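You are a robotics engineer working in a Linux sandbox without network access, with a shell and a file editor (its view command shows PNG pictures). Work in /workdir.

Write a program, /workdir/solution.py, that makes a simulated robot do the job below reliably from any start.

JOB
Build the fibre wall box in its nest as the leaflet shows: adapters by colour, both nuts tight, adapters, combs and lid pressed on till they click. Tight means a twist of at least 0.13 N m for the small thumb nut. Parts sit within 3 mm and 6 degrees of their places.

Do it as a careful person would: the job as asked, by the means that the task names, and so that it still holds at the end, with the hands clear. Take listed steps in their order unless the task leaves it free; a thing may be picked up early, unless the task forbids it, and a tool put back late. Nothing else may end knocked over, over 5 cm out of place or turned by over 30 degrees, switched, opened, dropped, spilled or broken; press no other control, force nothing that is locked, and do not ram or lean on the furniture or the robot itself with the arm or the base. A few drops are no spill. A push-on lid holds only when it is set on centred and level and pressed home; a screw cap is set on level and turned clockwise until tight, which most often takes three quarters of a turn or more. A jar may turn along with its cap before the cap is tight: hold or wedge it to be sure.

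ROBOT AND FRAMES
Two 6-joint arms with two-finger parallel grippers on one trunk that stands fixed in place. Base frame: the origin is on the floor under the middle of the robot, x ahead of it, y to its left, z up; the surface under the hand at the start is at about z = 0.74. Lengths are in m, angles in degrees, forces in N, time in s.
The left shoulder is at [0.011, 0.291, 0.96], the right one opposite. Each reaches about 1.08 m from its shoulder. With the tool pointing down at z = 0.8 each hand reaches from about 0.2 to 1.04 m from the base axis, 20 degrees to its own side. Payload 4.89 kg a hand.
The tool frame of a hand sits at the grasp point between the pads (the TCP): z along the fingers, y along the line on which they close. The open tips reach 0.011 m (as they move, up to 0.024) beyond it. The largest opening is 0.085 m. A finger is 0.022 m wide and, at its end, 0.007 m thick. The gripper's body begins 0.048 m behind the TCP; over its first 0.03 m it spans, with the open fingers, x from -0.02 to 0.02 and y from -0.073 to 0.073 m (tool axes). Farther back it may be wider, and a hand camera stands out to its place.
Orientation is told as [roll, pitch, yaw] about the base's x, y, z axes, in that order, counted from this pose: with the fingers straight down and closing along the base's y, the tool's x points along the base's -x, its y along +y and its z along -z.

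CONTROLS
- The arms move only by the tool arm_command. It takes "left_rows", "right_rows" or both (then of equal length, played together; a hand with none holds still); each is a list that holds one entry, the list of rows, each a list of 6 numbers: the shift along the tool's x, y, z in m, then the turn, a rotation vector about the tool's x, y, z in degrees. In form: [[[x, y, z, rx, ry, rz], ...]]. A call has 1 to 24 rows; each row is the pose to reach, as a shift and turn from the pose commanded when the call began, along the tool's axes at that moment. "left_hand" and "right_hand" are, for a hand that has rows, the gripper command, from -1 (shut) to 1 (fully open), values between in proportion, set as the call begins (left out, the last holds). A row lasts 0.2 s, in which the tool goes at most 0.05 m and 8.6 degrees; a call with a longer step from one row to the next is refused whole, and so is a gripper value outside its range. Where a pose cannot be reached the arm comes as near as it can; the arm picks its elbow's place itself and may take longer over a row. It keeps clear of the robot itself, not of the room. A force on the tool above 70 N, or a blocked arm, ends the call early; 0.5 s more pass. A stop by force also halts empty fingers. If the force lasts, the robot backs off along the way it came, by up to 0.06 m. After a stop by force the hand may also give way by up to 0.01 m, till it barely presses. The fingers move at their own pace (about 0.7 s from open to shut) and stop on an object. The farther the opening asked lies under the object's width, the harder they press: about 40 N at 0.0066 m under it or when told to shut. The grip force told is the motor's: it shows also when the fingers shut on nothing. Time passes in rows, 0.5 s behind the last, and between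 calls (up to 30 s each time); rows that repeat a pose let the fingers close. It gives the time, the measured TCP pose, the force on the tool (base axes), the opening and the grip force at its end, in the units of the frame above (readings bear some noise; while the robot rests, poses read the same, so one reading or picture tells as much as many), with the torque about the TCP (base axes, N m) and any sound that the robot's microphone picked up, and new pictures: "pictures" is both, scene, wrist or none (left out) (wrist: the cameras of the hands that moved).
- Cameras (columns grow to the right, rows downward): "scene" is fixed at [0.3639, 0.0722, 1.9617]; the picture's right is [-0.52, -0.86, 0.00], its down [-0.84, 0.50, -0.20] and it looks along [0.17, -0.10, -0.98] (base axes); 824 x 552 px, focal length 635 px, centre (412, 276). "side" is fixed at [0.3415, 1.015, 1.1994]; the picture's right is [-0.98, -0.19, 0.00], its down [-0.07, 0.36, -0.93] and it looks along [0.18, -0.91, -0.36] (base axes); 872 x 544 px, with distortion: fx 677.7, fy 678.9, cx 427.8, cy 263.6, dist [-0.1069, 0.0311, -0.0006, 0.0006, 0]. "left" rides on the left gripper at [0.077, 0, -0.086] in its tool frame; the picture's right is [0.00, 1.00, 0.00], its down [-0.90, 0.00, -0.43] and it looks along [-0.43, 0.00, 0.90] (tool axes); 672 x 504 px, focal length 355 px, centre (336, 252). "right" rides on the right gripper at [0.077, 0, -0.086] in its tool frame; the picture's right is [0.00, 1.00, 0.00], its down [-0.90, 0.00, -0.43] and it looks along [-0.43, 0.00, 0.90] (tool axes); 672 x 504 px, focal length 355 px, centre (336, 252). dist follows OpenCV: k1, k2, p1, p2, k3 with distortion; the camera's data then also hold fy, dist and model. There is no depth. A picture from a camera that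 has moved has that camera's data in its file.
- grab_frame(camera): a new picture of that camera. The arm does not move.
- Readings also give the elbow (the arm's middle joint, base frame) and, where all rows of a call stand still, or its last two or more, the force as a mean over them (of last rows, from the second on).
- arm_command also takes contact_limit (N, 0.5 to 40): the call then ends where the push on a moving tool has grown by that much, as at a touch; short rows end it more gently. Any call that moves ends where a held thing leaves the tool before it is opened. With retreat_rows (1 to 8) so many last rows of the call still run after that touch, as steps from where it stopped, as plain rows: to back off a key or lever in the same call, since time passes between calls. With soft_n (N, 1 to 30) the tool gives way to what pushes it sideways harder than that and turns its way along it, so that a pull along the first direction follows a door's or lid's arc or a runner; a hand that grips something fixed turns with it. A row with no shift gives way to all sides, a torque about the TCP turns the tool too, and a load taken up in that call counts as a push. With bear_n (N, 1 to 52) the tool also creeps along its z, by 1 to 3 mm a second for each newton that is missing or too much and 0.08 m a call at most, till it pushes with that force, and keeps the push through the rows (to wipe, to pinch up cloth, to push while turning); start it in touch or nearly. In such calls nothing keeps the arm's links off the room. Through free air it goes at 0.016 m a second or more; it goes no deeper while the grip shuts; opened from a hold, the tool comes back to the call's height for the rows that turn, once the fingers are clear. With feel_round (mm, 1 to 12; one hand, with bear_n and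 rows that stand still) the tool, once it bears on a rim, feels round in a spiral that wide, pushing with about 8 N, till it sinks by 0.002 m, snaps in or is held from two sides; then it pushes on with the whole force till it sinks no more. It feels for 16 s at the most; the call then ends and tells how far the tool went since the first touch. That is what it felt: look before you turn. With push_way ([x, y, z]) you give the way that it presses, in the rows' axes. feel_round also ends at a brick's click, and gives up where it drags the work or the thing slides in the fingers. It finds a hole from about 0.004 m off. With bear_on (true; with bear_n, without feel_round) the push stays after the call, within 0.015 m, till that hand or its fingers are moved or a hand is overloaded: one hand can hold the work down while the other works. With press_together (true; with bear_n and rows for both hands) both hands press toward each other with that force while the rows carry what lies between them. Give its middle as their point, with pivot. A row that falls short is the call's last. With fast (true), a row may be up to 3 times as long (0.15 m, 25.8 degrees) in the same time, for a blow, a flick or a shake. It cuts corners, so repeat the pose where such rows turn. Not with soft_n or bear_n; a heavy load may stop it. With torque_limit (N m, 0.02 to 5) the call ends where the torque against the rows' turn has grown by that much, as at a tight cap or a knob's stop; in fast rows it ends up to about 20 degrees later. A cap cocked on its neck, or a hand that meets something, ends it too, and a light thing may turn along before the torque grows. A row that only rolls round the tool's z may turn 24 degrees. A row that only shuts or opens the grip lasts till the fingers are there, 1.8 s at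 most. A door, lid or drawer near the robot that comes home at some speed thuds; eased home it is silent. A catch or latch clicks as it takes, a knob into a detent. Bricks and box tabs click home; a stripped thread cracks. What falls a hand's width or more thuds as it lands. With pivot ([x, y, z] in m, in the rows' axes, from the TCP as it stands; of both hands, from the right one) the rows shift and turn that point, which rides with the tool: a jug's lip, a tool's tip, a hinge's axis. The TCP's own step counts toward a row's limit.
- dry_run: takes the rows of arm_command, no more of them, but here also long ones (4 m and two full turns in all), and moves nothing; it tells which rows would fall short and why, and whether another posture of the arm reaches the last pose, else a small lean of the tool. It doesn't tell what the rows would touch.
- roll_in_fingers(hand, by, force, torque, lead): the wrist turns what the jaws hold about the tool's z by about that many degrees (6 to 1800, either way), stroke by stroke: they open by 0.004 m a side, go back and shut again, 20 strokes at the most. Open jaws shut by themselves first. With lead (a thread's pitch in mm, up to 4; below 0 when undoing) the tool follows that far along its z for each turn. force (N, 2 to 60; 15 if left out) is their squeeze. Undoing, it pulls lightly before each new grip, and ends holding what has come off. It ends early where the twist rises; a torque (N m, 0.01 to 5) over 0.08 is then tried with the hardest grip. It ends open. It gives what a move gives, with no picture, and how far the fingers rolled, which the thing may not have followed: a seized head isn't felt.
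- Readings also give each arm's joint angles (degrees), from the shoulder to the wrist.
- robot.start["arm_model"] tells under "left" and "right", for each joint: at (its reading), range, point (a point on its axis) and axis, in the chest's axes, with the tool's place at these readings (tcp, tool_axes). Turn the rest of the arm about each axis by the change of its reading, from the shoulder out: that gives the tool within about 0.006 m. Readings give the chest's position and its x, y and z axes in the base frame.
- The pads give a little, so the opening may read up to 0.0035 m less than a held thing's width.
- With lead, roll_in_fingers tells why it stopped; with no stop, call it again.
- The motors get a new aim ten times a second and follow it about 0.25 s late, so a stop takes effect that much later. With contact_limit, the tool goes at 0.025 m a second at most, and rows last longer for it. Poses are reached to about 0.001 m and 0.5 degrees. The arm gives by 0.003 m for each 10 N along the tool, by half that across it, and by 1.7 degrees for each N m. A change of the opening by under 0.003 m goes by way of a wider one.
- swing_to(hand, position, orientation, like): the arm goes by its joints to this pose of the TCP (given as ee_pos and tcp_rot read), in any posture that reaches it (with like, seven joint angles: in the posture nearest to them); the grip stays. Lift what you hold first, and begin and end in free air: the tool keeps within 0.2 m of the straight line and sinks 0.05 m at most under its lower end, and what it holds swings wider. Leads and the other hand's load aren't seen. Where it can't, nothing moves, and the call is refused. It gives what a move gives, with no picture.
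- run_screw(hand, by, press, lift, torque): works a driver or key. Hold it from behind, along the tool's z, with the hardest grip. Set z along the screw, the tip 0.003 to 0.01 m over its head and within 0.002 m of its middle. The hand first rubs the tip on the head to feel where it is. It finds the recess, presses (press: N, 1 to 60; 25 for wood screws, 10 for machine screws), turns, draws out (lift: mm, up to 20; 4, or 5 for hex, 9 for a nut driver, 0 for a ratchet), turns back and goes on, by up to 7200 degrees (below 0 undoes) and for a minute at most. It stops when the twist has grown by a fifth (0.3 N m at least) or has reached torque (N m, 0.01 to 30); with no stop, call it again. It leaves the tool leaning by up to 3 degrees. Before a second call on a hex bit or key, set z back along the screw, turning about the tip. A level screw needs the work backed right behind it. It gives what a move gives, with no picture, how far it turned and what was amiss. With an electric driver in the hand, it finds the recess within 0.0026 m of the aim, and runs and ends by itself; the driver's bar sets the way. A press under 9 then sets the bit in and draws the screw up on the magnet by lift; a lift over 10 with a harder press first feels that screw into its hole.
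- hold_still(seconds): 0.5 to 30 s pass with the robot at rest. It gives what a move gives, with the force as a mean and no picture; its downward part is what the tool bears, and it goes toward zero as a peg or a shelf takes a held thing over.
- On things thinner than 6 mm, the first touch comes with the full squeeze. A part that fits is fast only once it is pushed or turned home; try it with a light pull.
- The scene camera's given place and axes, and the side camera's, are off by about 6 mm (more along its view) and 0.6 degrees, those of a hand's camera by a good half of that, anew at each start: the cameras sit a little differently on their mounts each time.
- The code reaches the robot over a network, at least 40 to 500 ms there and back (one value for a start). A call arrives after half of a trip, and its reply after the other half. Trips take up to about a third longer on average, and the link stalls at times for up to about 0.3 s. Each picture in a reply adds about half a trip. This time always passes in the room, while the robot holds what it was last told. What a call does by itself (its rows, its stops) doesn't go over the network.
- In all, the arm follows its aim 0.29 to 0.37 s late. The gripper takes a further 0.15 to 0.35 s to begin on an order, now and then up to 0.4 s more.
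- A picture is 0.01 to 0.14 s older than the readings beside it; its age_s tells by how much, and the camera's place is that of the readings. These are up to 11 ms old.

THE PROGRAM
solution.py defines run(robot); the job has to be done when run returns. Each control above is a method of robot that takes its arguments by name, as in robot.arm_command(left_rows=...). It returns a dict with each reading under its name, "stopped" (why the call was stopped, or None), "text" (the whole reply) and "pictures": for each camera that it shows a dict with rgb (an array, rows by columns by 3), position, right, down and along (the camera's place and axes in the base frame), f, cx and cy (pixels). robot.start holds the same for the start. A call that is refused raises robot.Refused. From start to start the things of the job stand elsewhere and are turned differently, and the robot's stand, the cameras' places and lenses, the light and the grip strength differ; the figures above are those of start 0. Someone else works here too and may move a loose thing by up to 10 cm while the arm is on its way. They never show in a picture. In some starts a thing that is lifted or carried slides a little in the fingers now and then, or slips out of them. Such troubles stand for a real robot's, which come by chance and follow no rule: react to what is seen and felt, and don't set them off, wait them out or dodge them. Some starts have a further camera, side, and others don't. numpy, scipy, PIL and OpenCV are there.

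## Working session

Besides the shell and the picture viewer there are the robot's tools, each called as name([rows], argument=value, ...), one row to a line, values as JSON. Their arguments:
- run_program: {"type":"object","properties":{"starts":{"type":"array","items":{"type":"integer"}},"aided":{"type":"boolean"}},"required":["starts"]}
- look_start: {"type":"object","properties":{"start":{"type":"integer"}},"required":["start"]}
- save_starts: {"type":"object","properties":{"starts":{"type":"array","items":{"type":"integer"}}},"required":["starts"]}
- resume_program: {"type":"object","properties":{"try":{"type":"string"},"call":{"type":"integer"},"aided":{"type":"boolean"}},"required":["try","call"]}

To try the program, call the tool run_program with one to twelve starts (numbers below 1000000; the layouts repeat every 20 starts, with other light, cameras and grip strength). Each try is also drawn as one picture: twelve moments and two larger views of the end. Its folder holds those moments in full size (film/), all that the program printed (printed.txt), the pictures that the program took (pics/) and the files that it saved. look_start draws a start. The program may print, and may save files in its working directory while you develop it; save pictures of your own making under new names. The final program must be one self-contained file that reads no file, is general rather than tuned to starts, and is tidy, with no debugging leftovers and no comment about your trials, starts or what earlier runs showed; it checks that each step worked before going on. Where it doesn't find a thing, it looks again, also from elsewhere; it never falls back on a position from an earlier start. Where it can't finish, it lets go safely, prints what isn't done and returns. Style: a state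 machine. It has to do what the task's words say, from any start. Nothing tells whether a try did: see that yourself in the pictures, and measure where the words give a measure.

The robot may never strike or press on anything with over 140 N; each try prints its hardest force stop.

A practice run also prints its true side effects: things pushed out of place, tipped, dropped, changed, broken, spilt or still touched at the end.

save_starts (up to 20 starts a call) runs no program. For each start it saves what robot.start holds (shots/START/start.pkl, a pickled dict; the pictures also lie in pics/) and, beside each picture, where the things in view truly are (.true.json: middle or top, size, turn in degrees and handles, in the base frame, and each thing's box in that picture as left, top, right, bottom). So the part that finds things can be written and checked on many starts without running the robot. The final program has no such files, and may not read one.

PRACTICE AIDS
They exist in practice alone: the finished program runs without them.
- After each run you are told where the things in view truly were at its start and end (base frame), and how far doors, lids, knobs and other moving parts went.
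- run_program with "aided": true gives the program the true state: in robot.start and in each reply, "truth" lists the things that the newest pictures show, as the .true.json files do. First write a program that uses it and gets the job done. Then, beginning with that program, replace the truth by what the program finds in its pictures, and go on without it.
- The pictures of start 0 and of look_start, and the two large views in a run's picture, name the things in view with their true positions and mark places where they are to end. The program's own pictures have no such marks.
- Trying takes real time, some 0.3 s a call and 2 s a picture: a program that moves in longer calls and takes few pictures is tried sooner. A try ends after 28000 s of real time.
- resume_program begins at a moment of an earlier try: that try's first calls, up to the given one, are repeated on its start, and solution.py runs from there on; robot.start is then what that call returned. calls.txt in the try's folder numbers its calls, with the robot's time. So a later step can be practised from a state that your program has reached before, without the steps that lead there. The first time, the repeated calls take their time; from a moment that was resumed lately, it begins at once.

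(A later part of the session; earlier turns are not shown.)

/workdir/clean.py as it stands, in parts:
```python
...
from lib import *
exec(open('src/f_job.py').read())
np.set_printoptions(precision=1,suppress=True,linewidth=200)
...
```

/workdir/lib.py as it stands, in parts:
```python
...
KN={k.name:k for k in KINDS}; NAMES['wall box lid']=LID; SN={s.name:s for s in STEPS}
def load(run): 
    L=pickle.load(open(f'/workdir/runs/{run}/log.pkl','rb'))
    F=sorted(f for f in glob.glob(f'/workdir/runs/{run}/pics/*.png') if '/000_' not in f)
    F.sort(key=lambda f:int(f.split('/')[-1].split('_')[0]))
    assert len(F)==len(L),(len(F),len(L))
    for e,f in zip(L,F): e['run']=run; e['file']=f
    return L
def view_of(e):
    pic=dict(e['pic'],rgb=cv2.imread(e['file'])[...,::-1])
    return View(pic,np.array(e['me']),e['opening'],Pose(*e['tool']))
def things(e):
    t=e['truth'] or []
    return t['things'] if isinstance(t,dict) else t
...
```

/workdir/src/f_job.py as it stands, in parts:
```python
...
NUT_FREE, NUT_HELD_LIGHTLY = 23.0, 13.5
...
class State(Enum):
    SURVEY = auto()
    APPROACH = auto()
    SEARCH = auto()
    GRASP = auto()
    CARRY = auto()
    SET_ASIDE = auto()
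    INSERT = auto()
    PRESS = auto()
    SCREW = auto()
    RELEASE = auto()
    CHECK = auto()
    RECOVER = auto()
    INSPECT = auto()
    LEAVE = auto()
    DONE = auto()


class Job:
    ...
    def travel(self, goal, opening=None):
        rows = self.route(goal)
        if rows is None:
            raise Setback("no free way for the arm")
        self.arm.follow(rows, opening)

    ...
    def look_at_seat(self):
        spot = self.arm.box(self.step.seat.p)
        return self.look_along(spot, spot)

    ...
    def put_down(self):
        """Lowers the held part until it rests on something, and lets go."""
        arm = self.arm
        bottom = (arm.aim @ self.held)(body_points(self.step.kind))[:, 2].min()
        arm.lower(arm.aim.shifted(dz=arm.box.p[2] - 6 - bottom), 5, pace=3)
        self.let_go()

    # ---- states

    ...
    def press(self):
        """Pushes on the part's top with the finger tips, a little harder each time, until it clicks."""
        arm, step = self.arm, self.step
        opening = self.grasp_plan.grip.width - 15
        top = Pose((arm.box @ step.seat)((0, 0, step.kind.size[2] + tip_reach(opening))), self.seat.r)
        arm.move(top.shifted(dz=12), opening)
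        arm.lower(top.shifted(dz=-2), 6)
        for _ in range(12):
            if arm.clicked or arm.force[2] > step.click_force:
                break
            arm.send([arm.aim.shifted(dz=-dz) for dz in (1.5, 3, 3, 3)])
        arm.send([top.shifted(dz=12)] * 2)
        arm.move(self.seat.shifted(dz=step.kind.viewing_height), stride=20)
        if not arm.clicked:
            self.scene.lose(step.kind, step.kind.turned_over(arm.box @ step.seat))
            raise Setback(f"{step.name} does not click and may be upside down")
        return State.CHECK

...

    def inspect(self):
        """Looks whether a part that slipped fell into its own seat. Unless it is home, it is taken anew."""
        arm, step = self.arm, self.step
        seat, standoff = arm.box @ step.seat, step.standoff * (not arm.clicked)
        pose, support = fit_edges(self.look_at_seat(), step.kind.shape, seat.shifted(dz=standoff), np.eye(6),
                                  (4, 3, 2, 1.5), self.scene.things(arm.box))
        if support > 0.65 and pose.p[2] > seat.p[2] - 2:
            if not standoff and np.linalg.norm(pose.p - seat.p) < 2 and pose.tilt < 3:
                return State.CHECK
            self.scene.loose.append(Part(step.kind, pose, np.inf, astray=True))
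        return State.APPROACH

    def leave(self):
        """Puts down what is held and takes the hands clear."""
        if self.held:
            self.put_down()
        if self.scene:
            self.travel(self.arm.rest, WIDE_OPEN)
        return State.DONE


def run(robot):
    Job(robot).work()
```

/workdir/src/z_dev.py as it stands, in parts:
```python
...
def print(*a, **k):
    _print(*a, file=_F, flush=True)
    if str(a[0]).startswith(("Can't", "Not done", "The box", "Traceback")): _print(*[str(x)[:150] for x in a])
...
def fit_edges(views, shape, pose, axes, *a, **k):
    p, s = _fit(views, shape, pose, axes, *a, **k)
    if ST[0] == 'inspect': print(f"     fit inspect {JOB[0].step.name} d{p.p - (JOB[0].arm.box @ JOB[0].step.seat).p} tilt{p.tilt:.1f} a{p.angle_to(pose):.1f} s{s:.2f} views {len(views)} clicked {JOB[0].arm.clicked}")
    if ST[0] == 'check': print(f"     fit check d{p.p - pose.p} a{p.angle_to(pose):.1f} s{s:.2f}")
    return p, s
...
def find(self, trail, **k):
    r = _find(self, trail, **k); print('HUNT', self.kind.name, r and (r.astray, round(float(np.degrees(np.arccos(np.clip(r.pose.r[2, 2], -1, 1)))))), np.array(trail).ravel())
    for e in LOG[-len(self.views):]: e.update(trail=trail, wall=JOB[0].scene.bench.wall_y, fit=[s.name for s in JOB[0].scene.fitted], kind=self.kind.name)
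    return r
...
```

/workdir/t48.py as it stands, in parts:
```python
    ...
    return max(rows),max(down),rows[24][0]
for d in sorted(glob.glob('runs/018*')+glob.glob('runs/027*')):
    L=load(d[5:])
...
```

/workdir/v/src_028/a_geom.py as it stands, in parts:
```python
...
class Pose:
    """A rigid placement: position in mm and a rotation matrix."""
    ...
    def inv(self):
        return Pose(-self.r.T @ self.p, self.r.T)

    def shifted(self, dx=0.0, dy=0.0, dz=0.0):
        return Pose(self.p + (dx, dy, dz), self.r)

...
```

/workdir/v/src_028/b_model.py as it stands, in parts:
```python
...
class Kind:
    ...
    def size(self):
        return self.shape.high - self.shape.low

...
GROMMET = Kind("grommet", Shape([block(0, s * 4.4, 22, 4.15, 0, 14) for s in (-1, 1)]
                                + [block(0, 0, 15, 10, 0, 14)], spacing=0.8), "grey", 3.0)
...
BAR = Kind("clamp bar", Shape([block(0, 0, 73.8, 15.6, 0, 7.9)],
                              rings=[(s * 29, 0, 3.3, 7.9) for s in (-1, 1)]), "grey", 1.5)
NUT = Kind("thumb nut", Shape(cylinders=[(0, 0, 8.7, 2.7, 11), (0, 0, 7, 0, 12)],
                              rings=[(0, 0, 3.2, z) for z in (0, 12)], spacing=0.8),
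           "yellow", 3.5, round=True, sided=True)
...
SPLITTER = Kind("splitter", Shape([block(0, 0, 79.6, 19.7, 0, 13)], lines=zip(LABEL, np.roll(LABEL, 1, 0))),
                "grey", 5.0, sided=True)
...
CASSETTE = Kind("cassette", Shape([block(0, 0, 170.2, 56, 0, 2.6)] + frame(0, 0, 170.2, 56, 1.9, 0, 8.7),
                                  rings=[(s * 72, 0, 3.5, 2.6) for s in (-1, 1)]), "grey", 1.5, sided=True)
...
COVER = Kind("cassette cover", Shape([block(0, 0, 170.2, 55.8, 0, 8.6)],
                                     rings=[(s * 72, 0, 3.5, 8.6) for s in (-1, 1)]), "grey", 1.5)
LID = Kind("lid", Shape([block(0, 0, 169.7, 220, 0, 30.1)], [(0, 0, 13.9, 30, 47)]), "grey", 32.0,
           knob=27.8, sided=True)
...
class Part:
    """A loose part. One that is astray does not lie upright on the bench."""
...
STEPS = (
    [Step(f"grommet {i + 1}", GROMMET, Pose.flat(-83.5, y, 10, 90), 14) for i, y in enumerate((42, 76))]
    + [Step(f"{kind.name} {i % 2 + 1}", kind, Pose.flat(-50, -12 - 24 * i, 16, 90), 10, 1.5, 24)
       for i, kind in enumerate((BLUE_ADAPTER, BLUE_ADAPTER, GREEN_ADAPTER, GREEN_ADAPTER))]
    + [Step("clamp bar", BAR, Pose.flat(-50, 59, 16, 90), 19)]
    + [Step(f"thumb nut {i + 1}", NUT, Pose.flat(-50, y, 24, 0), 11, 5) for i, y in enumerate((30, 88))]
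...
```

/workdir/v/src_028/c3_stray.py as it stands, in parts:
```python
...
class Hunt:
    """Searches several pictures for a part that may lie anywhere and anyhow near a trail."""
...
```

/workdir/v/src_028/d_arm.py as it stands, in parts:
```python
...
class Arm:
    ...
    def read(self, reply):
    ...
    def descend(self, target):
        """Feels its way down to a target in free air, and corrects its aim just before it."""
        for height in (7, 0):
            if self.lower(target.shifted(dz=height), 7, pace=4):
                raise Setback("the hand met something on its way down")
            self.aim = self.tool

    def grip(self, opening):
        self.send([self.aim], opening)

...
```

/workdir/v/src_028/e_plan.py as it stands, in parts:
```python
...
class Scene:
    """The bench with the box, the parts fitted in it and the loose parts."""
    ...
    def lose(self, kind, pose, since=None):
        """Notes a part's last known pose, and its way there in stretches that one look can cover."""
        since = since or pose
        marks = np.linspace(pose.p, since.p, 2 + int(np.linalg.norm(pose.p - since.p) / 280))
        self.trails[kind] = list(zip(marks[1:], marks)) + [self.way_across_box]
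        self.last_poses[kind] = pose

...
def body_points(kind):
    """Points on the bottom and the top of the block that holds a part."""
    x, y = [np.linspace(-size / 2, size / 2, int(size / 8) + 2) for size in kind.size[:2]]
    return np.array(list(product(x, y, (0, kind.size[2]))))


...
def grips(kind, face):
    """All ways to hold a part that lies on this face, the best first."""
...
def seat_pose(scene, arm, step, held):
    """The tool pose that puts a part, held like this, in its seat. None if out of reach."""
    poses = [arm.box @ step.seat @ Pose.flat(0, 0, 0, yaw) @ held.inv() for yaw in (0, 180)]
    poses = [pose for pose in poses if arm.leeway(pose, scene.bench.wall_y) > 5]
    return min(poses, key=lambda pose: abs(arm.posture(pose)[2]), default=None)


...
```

View /workdir/v/a.png

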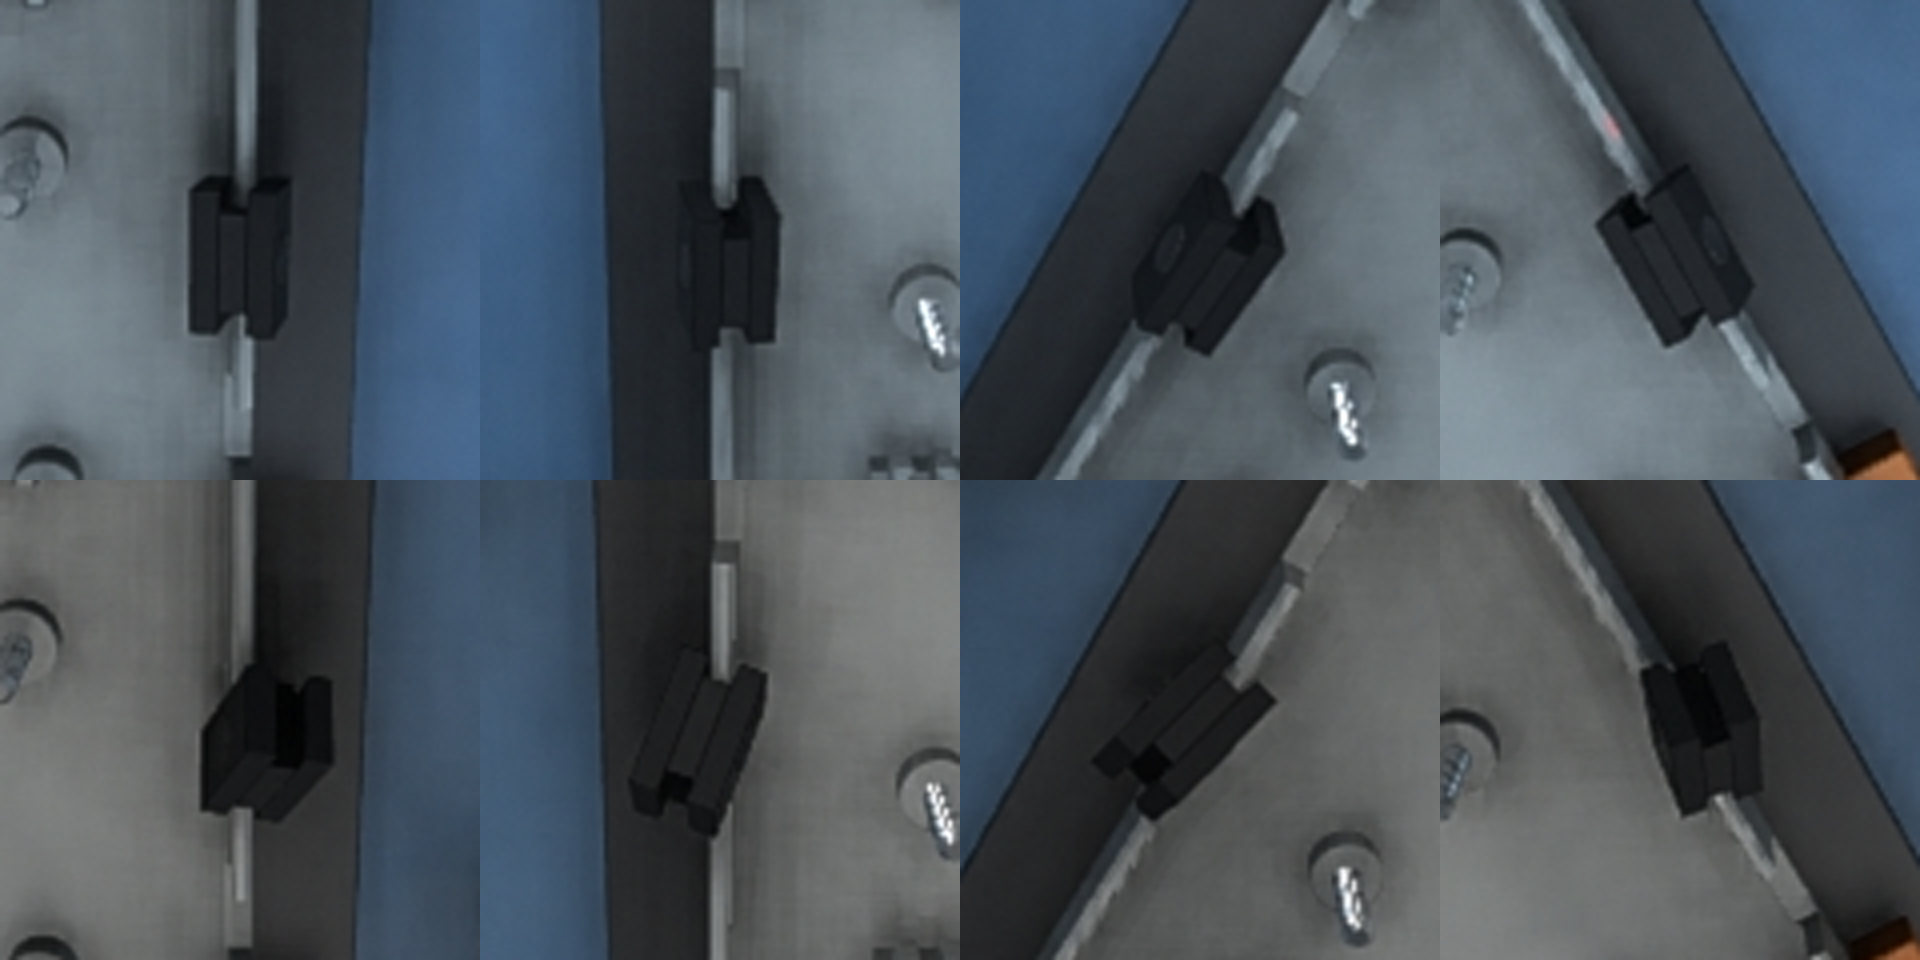

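```bash
cd /workdir; python3 - <<'E'
p='src/f_job.py'; s=open(p).read()
def rep(a,b):
    global s
    assert s.count(a)==1,a
    s=s.replace(a,b)
rep("    INSPECT = auto()\n","    INSPECT = auto()\n    RESUME = auto()\n")
a=s.index("    def inspect(self)"); b=s.index("    def leave(self)")
s=s[:a]+'''    def inspect(self):
        """Looks whether a part that slipped has fallen into its own guides. If askew, it is taken anew."""
        arm, step, kind = self.arm, self.step, self.step.kind
        seat, body = arm.box @ step.seat, body_points(kind)
        resting = seat.shifted(dz=step.standoff * (not arm.clicked))
        pose, support = fit_edges(self.look_at_seat(), kind.shape, resting, np.eye(6), (4, 3, 2, 1.5),
                                  self.scene.things(arm.box))
        if support < 0.65 or pose.p[2] < seat.p[2] - 2:
            return State.APPROACH
        self.seat = seat_pose(self.scene, arm, step, grips(kind, 0)[0].held)
        if self.seat and np.linalg.norm(pose(body) - resting(body), axis=1).max() < 2.5:
            return State.RESUME
        self.scene.loose.append(Part(kind, pose, np.inf, astray=True))
        return State.APPROACH

    def resume(self):
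        """Goes on with a part that has fallen straight into its guides, as if it had been set there."""
        arm, step = self.arm, self.step
        self.travel(self.seat.shifted(dz=step.kind.viewing_height))
        if step.kind is not NUT:
            return State.PRESS if step.click_force and not arm.clicked else State.CHECK
        arm.grip(NUT_FREE + 6)
        arm.descend(self.seat.shifted(dz=step.standoff))
        return State.SCREW

'''+s[b:]
rep("""        arm = self.arm
        self.scene.lose(NUT, arm.tool @ self.held)
        self.held = None
        stud, height = (arm.box @ self.step.seat).p[:2], arm.tool.p[2]
        turns = 0.0
""","""        arm, seat = self.arm, self.arm.box @ self.step.seat
        self.scene.lose(NUT, seat.shifted(dz=self.step.standoff))
        self.held = None
        stud, height, turns = seat.p[:2], arm.tool.p[2], 0.0
""")
rep("opening = self.grasp_plan.grip.width - 15","opening = (step.kind.knob or step.kind.size[1]) - 15")
open(p,'w').write(s)
E
cat > t50.py <<'E'
# negative hunts: all true parts known, look for one more
from lib import *
from types import SimpleNamespace as NS
part,n=int(sys.argv[1]),int(sys.argv[2]); i=0
_c=Hunt.best_fit
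def cand(self,*a): r=_c(self,*a); self.fits=getattr(self,'fits',[])+[r]; return r
Hunt.best_fit=cand
for d in sorted(glob.glob('runs/018*')+glob.glob('runs/027*')+[d for d in glob.glob('runs/029*') if d[-3:] not in('400','403','419')]):
    L=load(d[5:]); G=[]
    for j,e in enumerate(L):
        e['next']=L[min(j+1,len(L)-1)]
        if 'trail' in e:
            if G and G[-1][-1]['trail'] is e['trail'] and e['call']-G[-1][-1]['call']<5: G[-1].append(e)
            else: G.append([e])
    for g in G:
        e=g[-1]; box=Pose(*e['box']); mid=np.mean(e['trail'],0)
        if len(e['next']['loose'])<17-e['fitted'] or np.hypot(*(mid-box.p)[:2])>230: continue
        i+=1
        if i%n!=part: continue
        sc=Scene(box,NS(wall_y=e['wall'],leaflet=None)); sc.fitted=[SN[x] for x in e['fit']]; sc.loose=[Part(KN[a],Pose(*p)) for a,p in e['next']['loose']]
        V=[view_of(x) for x in g]; k0=KN[e['kind']]
        ks=[k0]+[[GROMMET,COVER,BAR,CASSETTE,SPLITTER,LID][(i//n)%6]]
        for k in dict.fromkeys(ks):
            st=[s for s in STEPS[e['fitted']:] if s.kind is k]
            if not st: continue
            sc.last_poses[k]=(box@st[0].seat).shifted(dz=st[0].entry+10)
            h=Hunt(V,e['tone'],k,sc); h.find(e['trail'],0.33); f,t=h.fits
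            pose,s,m=f if min(f[1]/0.8-t[1],f[2]/0.9-t[2])>0 else t
            print(k.name.replace(' ','_'),'s %.2f m %.2f'%(s,m),'at',np.round(box.inv()(pose(k.middle))),'up %.2f'%pose.r[2,2],'(real',k0.name+')',d[5:],e['call'],flush=True)
E
export OMP_NUM_THREADS=1 OPENBLAS_NUM_THREADS=1; (timeout 570 python3 t50.py 0 2 > v/neg0.txt 2>&1 &  timeout 570 python3 t50.py 1 2 > v/neg1.txt 2>&1; wait); cat v/neg[01].txt | wc -l; cat v/neg[01].txt | sort -k3,3nr | head -40; echo; cat v/neg[01].txt | sort -k5,5nr | head -14
```

```text
213
cassette_cover s 1.00 m 0.03 at [ -2. -84.   0.] up 0.99 (real blue adapter) 027_start1034 127
cassette_cover s 1.00 m 0.06 at [  81. -200.    4.] up 1.00 (real cassette cover) 029_start409 606
comb s 1.00 m 0.00 at [-170. -297.   18.] up 0.17 (real comb) 029_start416 487
spool s 1.00 m 0.01 at [  82. -206.   22.] up 0.00 (real spool) 018_start96 380
thumb_nut s 1.00 m -0.01 at [-100.  180.    7.] up 1.00 (real thumb nut) 018_start97 246
thumb_nut s 1.00 m 0.00 at [-135.   -0.    6.] up 1.00 (real thumb nut) 029_start416 342
thumb_nut s 1.00 m 0.01 at [-113.  221.    6.] up 1.00 (real thumb nut) 018_start100 252
cassette_cover s 0.99 m 0.10 at [152. -69.   4.] up 1.00 (real cassette) 018_start97 430
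thumb_nut s 0.99 m 0.01 at [-140.   80.    6.] up 1.00 (real thumb nut) 018_start93 292
thumb_nut s 0.98 m -0.02 at [-100.  245.    6.] up 1.00 (real thumb nut) 018_start93 174
lid s 0.97 m 0.38 at [-220.   -1.   24.] up 1.00 (real lid) 029_start409 659
lid s 0.97 m 0.41 at [-219.    0.   24.] up 1.00 (real lid) 027_start1084 393
thumb_nut s 0.97 m -0.00 at [-123.  325.    5.] up 1.00 (real thumb nut) 018_start96 168
lid s 0.96 m 0.34 at [-220.   -0.   23.] up 1.00 (real lid) 029_start416 628
spool s 0.96 m -0.02 at [-80. 178.   6.] up 1.00 (real spool) 018_start92 345
cassette_cover s 0.94 m 0.01 at [-4. 83.  4.] up 1.00 (real thumb nut) 018_start97 246
blue_adapter s 0.93 m -0.01 at [-144.  -31.    5.] up 1.00 (real blue adapter) 029_start416 104
cassette_cover s 0.93 m 0.11 at [ 59. -12.  -6.] up 0.85 (real blue adapter) 018_start91 121
cassette_cover s 0.92 m 0.09 at [-160.    2.    3.] up 1.00 (real cassette cover) 018_start94 716
lid s 0.92 m 0.26 at [ 4. 51. 56.] up 0.99 (real lid) 029_start414 722
thumb_nut s 0.92 m 0.02 at [-148.  193.    6.] up 1.00 (real thumb nut) 018_start99 290
comb s 0.91 m 0.00 at [-139.   20.    9.] up 1.00 (real comb) 029_start406 597
clamp_bar s 0.88 m 0.29 at [-80. -54.   7.] up 0.42 (real clamp bar) 029_start414 230
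lid s 0.88 m 0.25 at [-4. 45. 52.] up 0.99 (real lid) 029_start406 725
spool s 0.88 m 0.01 at [ -82. -175.    7.] up 1.00 (real spool) 018_start93 408
comb s 0.87 m -0.01 at [-106. -242.    6.] up 1.00 (real comb) 018_start92 418
clamp_bar s 0.86 m 0.26 at [-79. -29.   4.] up 0.37 (real grommet) 029_start409 106
comb s 0.86 m 0.08 at [58. 52. 44.] up 0.46 (real comb) 018_start98 402
splitter s 0.84 m 0.17 at [ 82. -28.  -1.] up 0.54 (real blue adapter) 018_start94 155
splitter s 0.82 m 0.16 at [ 77. -28.   1.] up 0.28 (real splitter) 027_start302 328
cassette s 0.81 m 0.09 at [-159.   -1.    1.] up 1.00 (real cassette) 029_start409 509
thumb_nut s 0.80 m -0.14 at [-218.  -92.    6.] up 0.25 (real thumb nut) 029_start406 342
cassette s 0.79 m 0.03 at [-153.  -42.    2.] up 1.00 (real cassette) 029_start418 432
thumb_nut s 0.79 m 0.02 at [-141.   61.    6.] up 1.00 (real thumb nut) 018_start90 264
splitter s 0.78 m 0.06 at [ -33. -116.   -1.] up -0.94 (real green adapter) 027_start302 153
cassette_cover s 0.77 m 0.06 at [-153.  -40.    7.] up 1.00 (real cassette) 029_start418 432
cassette_cover s 0.76 m 0.07 at [-161.  -42.    7.] up 1.00 (real cassette) 029_start418 405
lid s 0.76 m 0.27 at [ 4. 51. 56.] up 0.99 (real lid) 029_start414 746
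clamp_bar s 0.75 m 0.29 at [-81. -36.  10.] up 0.54 (real clamp bar) 029_start414 252
comb s 0.75 m 0.02 at [-139. -104.    4.] up 0.99 (real comb) 018_start98 421

thumb_nut s 0.65 m 0.67 at [-22. 224.  31.] up 0.64 (real thumb nut) 018_start94 399
thumb_nut s 0.61 m 0.66 at [-24. 221.  30.] up -0.51 (real thumb nut) 018_start94 420
thumb_nut s 0.71 m 0.55 at [-20. 223.  30.] up 0.66 (real thumb nut) 018_start94 438
thumb_nut s 0.51 m 0.51 at [ 76. 216.  31.] up 0.85 (real thumb nut) 018_start101 196
thumb_nut s 0.50 m 0.49 at [-30. 218.  39.] up 0.00 (real thumb nut) 018_start94 378
cassette s 0.48 m 0.45 at [263. -70.   4.] up 1.00 (real spool) 029_start409 435
cassette_cover s 0.39 m 0.43 at [ 249. -154.    4.] up 1.00 (real cassette cover) 018_start99 490
thumb_nut s 0.58 m 0.43 at [-26. 257.  38.] up 0.71 (real thumb nut) 029_start406 250
lid s 0.97 m 0.41 at [-219.    0.   24.] up 1.00 (real lid) 027_start1084 393
lid s 0.97 m 0.38 at [-220.   -1.   24.] up 1.00 (real lid) 029_start409 659
thumb_nut s 0.57 m 0.37 at [-31. 234.  38.] up -0.22 (real thumb nut) 018_start98 190
lid s 0.96 m 0.34 at [-220.   -0.   23.] up 1.00 (real lid) 029_start416 628
cassette_cover s 0.30 m 0.32 at [ 263. -126.    4.] up 1.00 (real cassette cover) 029_start414 678
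cassette_cover s 0.44 m 0.32 at [254. -45.   4.] up 1.00 (real cassette cover) 018_start99 471
```

```bash
cd /workdir && ls && cat mk.sh && wc -l src/*.py
```

```text
an.py
ba0.py
boxP.pkl
boxP2.pkl
clean.py
colstat.py
crops.py
dev.py
dev.txt
ends.py
ev.sh
ex
fit2.py
fit3.py
fitmodel.py
lib.py
mk.sh
ortho.py
pics
reach.py
runs
sh.py
sheet.py
shots
show.sh
solution.py
src
start0
sub.py
t1.py
t10.py
t11.py
t12.py
t13.py
t14.py
t15.py
t16.py
t17.py
t18.py
t19.py
t2.py
t20.py
t21.py
t22.py
t23.py
t24.py
t25.py
t26.py
t27.py
t28.py
t29.py
t3.py
t30.py
t31.py
t32.py
t33.py
t34.py
t35.py
t36.py
t37.py
t38.py
t39.py
t4.py
t40.py
t41.py
t42.py
t43.py
t44.py
t45.py
t46.py
t47.py
t48.py
t49.py
t5.py
t50.py
t6.py
t7.py
t8.py
t9.py
tri.py
v
#!/bin/bash
# usage: mk.sh [dev files]   (appended after the program)
cd /workdir && cat src/a_geom.py src/b_model.py src/c_vision.py src/c2_find.py src/d_arm.py src/e_plan.py src/c3_stray.py src/f_job.py "$@" > solution.py && python3 -c "import solution"
  326 src/a_geom.py
  158 src/b_model.py
  163 src/c2_find.py
  154 src/c3_stray.py
  193 src/c_vision.py
  187 src/d_arm.py
  326 src/e_plan.py
  436 src/f_job.py
   67 src/z_dev.py
 2010 total
```

```bash
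cd /workdir && cat src/c3_stray.py
```

```text
# ---------------------------------------------------------------- finding a part that fell

SECTORS = 8


@cache
def aspects(kind):
    """Directions all round a part, with points and tangents of the edges seen from each."""
    z = np.linspace(-0.99, 0.99, 120)
    around, radius = 2.4 * np.arange(len(z)), np.sqrt(1 - z * z)
    directions = np.stack([radius * np.cos(around), radius * np.sin(around), z], 1)
    points, tangents = [], []
    for direction in directions:
        p, t = kind.shape.edges(kind.middle + 250 * direction)
        pick = np.linspace(0, len(p) - 1, 40).astype(int)
        points.append((p[pick] - kind.middle).T)
        tangents.append(t[pick].T)
    return np.float32(directions), np.float32(points), np.float32(tangents)


def sector_of(right, down):
    """In which sector of a half turn each of these directions in a picture lies."""
    return np.int32(np.arctan2(down, right) * (SECTORS / np.pi) + (SECTORS + 0.5)) % SECTORS


class Traces:
    """The edges and the paint in a picture that the known things do not account for."""

    def __init__(self, view, tone, kind, known, leaflet):
        self.view, self.kind, self.clear = view, kind, view.clear()
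        if leaflet:
            self.clear &= ~view.cover(leaflet, leaflet.pose)
        self.clear[0, 0] = False
        self.explained = np.zeros((SECTORS, *self.clear.shape), np.uint8)
        alike = np.zeros_like(self.clear)
        for shape, pose in known:
            if kind.paint == "grey" or shape in (kind.shape, NUT.shape, SPOOL.shape, NEST_CORNERS):
                alike |= view.cover(shape, pose)
            _, uv, normals = view.outline(shape, pose)
            along = normals[:, ::-1] * (1, -1)
            for start, end, sector in zip(np.int32(uv - 5 * along), np.int32(uv + 5 * along), sector_of(*along.T)):
                for beside in (-1, 0, 1):
                    cv2.line(self.explained[(sector + beside) % SECTORS], start, end, 1, 6)
        field = grain(view)
        strength = np.linalg.norm(field, axis=2)
        self.edges = [np.float32(np.clip(-2 * field @ (np.cos(a), np.sin(a)) - strength, 0, 1) * self.clear)
                      for a in 2 * np.pi * np.arange(SECTORS) / SECTORS]
        relative = tones(view) - tone
        painted = paints(relative)[kind.paint] & ((relative[..., 0] < -0.3) | (kind is not GROMMET))
        self.paint = np.where(painted, np.where(grown(alike, 3), 0.1, 1.0), -1.0) * self.clear
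        self.merits = None

    def spread(self, width):
        """Lets each edge count over this many pixels."""
        window = (width, width)
        self.merits = np.float32([
            np.maximum(cv2.blur(cv2.dilate(edges * (1 - explained), np.ones(window)), window) - 0.25,
                       np.where(explained * edges > 0.2, 0, -1)) * self.clear
            for edges, explained in zip(self.edges, self.explained)])

    def pixels(self, x, y, z):
        """Numbers of the pixels that show points in the camera's frame; the blank first if out of sight."""
        height, width = self.clear.shape
        u, v = [np.int32(along / np.maximum(z, 1) * float(focal) + float(centre + 0.5))
                for along, focal, centre in zip((x, y), self.view.focal, self.view.centre)]
        return (v * width + u) * ((u >= 0) & (u < width) & (v >= 0) & (v < height))

    def score(self, middles, rotations):
        """How well the part fits the picture in each of these poses."""
        directions, points, tangents = aspects(self.kind)
        camera = self.view.camera
        axes, offsets = np.float32(camera.r.T @ rotations), np.float32(camera.inv()(middles))
        aspect = (np.einsum("ni,nij->nj", -offsets, axes) @ directions.T).argmax(1)
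        outline, (dx, dy, dz) = [(axes @ vectors[aspect]).swapaxes(0, 1) for vectors in (points, tangents)]
        x, y, z = outline + offsets.T[..., None]
        on_edges = sector_of(dx * z - x * dz, dy * z - y * dz) * self.clear.size + self.pixels(x, y, z)
        inside = self.pixels(*(0.6 * outline[..., ::3] + offsets.T[..., None]))
        return self.merits.take(on_edges).mean(1) + 0.3 * self.paint.take(inside).mean(1)


class Hunt:
    """Searches several pictures for a part that may lie anywhere and anyhow near a trail."""

    def __init__(self, views, tone, kind, scene):
        self.views, self.kind, self.known = views, kind, scene.things()
        self.last_pose = scene.last_poses.get(kind, scene.box)
        self.relief = Relief(scene, 0)
        corners = (NEST_CORNERS, scene.box)
        self.traces = [Traces(view, tone, kind, self.known + [corners], scene.bench.leaflet) for view in views]
        self.random = np.random.default_rng(0)

    def score(self, middles, rotations):
        return np.mean([traces.score(middles, rotations) for traces in self.traces], 0)

    def toss(self, trail, tipping, tilt):
        """The best of many random poses that rest on something near the trail: middles and rotations."""
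        kind, random, count = self.kind, self.random, 10000
        start, end = trail
        middles = start + random.random((count, 1)) * (end - start) + random.normal(0, 40, (count, 3))
        flips = np.eye(3)[random.choice(2, count)] * tipping
        rotations = (turn(random.random((count, 1)) * (0, 0, 360))
                     @ turn(random.normal(0, (tilt, tilt, 0), (count, 3))) @ turn(flips))
        body = np.vstack([*product(np.linspace(-0.45, 0.45, 7), (-0.45, 0, 0.45), (-0.5, 0.5)),
                          np.eye(3) / 2, -np.eye(3) / 2]) * kind.size
        middles[:, 2] += self.relief.depth(body @ rotations.transpose(0, 2, 1) + middles[:, None])
        best = np.argsort(-self.score(middles, rotations))[:20]
        return middles[best], rotations[best]

    def climb(self, middles, rotations, axes, keep):
        """Improves each pose by random steps along the axes and keeps the best ones."""
        count, tries = len(middles), 24
        swing = np.degrees(np.array([3.5, 3.5, 2]) / np.linalg.norm(self.kind.size))
        for _ in range(6):
            size = (count * tries, len(axes))
            steps = (self.random.normal(0, 1, size) * (self.random.random(size) < 0.6)) @ axes
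            steps[::tries] = 0
            middles = np.repeat(middles, tries, 0) + steps[:, :3]
            rotations = turn(steps[:, 3:] * swing) @ np.repeat(rotations, tries, 0)
            scores = self.score(middles, rotations).reshape(count, tries)
            best = scores.argmax(1) + tries * np.arange(count)
            middles, rotations = middles[best], rotations[best]
        best = np.argsort(-scores.max(1))[:keep]
        return middles[best], rotations[best]

    def best_fit(self, poses, axes):
        """Fits these poses to the edges, in doubt the way up it last was. Returns pose, support and merit."""
        kind, top, fits = self.kind, self.last_pose.r[:, 2], []
        for start in poses + [kind.turned_over(pose) for pose in poses if 180 in kind.tipping_angles]:
            pose, support = fit_edges(self.views, kind.shape, start, axes, (4, 3, 2, 1.5), self.known)
            merit = self.score(pose(kind.middle)[None], pose.r[None])[0]
            fits.append((kind.likeliest(pose, top), support, merit))
        return max(fits, key=lambda fit: fit[1] + fit[2] + 0.05 * fit[0].r[:, 2] @ top)

    def candidates(self, trail, tilts, axes):
        """The best poses on each face that the part may lie on, worked out from coarse to fine."""
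        kind, families = self.kind, dict.fromkeys(self.kind.tipping_angles)
        for width, keep in zip((9, 5, 5, 3) if kind.size[0] < 100 else (15, 9, 5, 3), (80, 50, 25, 4)):
            for traces in self.traces:
                traces.spread(width)
            for tipping, poses in families.items():
                poses = poses or map(np.concatenate, zip(*[self.toss(trail, tipping, tilt) for tilt in tilts]))
                families[tipping] = self.climb(*poses, axes * width / 4, keep)
        return [Pose(middle - r @ kind.middle, r) for poses in families.values() for middle, r in zip(*poses)]

    def find(self, trail, least_merit):
        """The part as it lies, or None. It is taken to lie flat unless a tilt fits clearly better."""
        flat = self.best_fit(self.candidates(trail, [0] * 5, FLAT_AXES), FLAT_AXES)
        tilted = self.best_fit(self.candidates(trail, [4, 8, 12, 16] * 2, np.eye(6)) + [self.last_pose], np.eye(6))
        pose, support, merit = flat if min(flat[1] / 0.8 - tilted[1], flat[2] / 0.9 - tilted[2]) > 0 else tilted
        if merit < least_merit or support < np.interp(merit, (0.4, 0.7), (0.65, 0.55)):
            return None
        return Part(self.kind, pose, np.inf, astray=pose.r[2, 2] < 0.9999 or abs(pose.p[2] - self.relief.z) > 1)
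```

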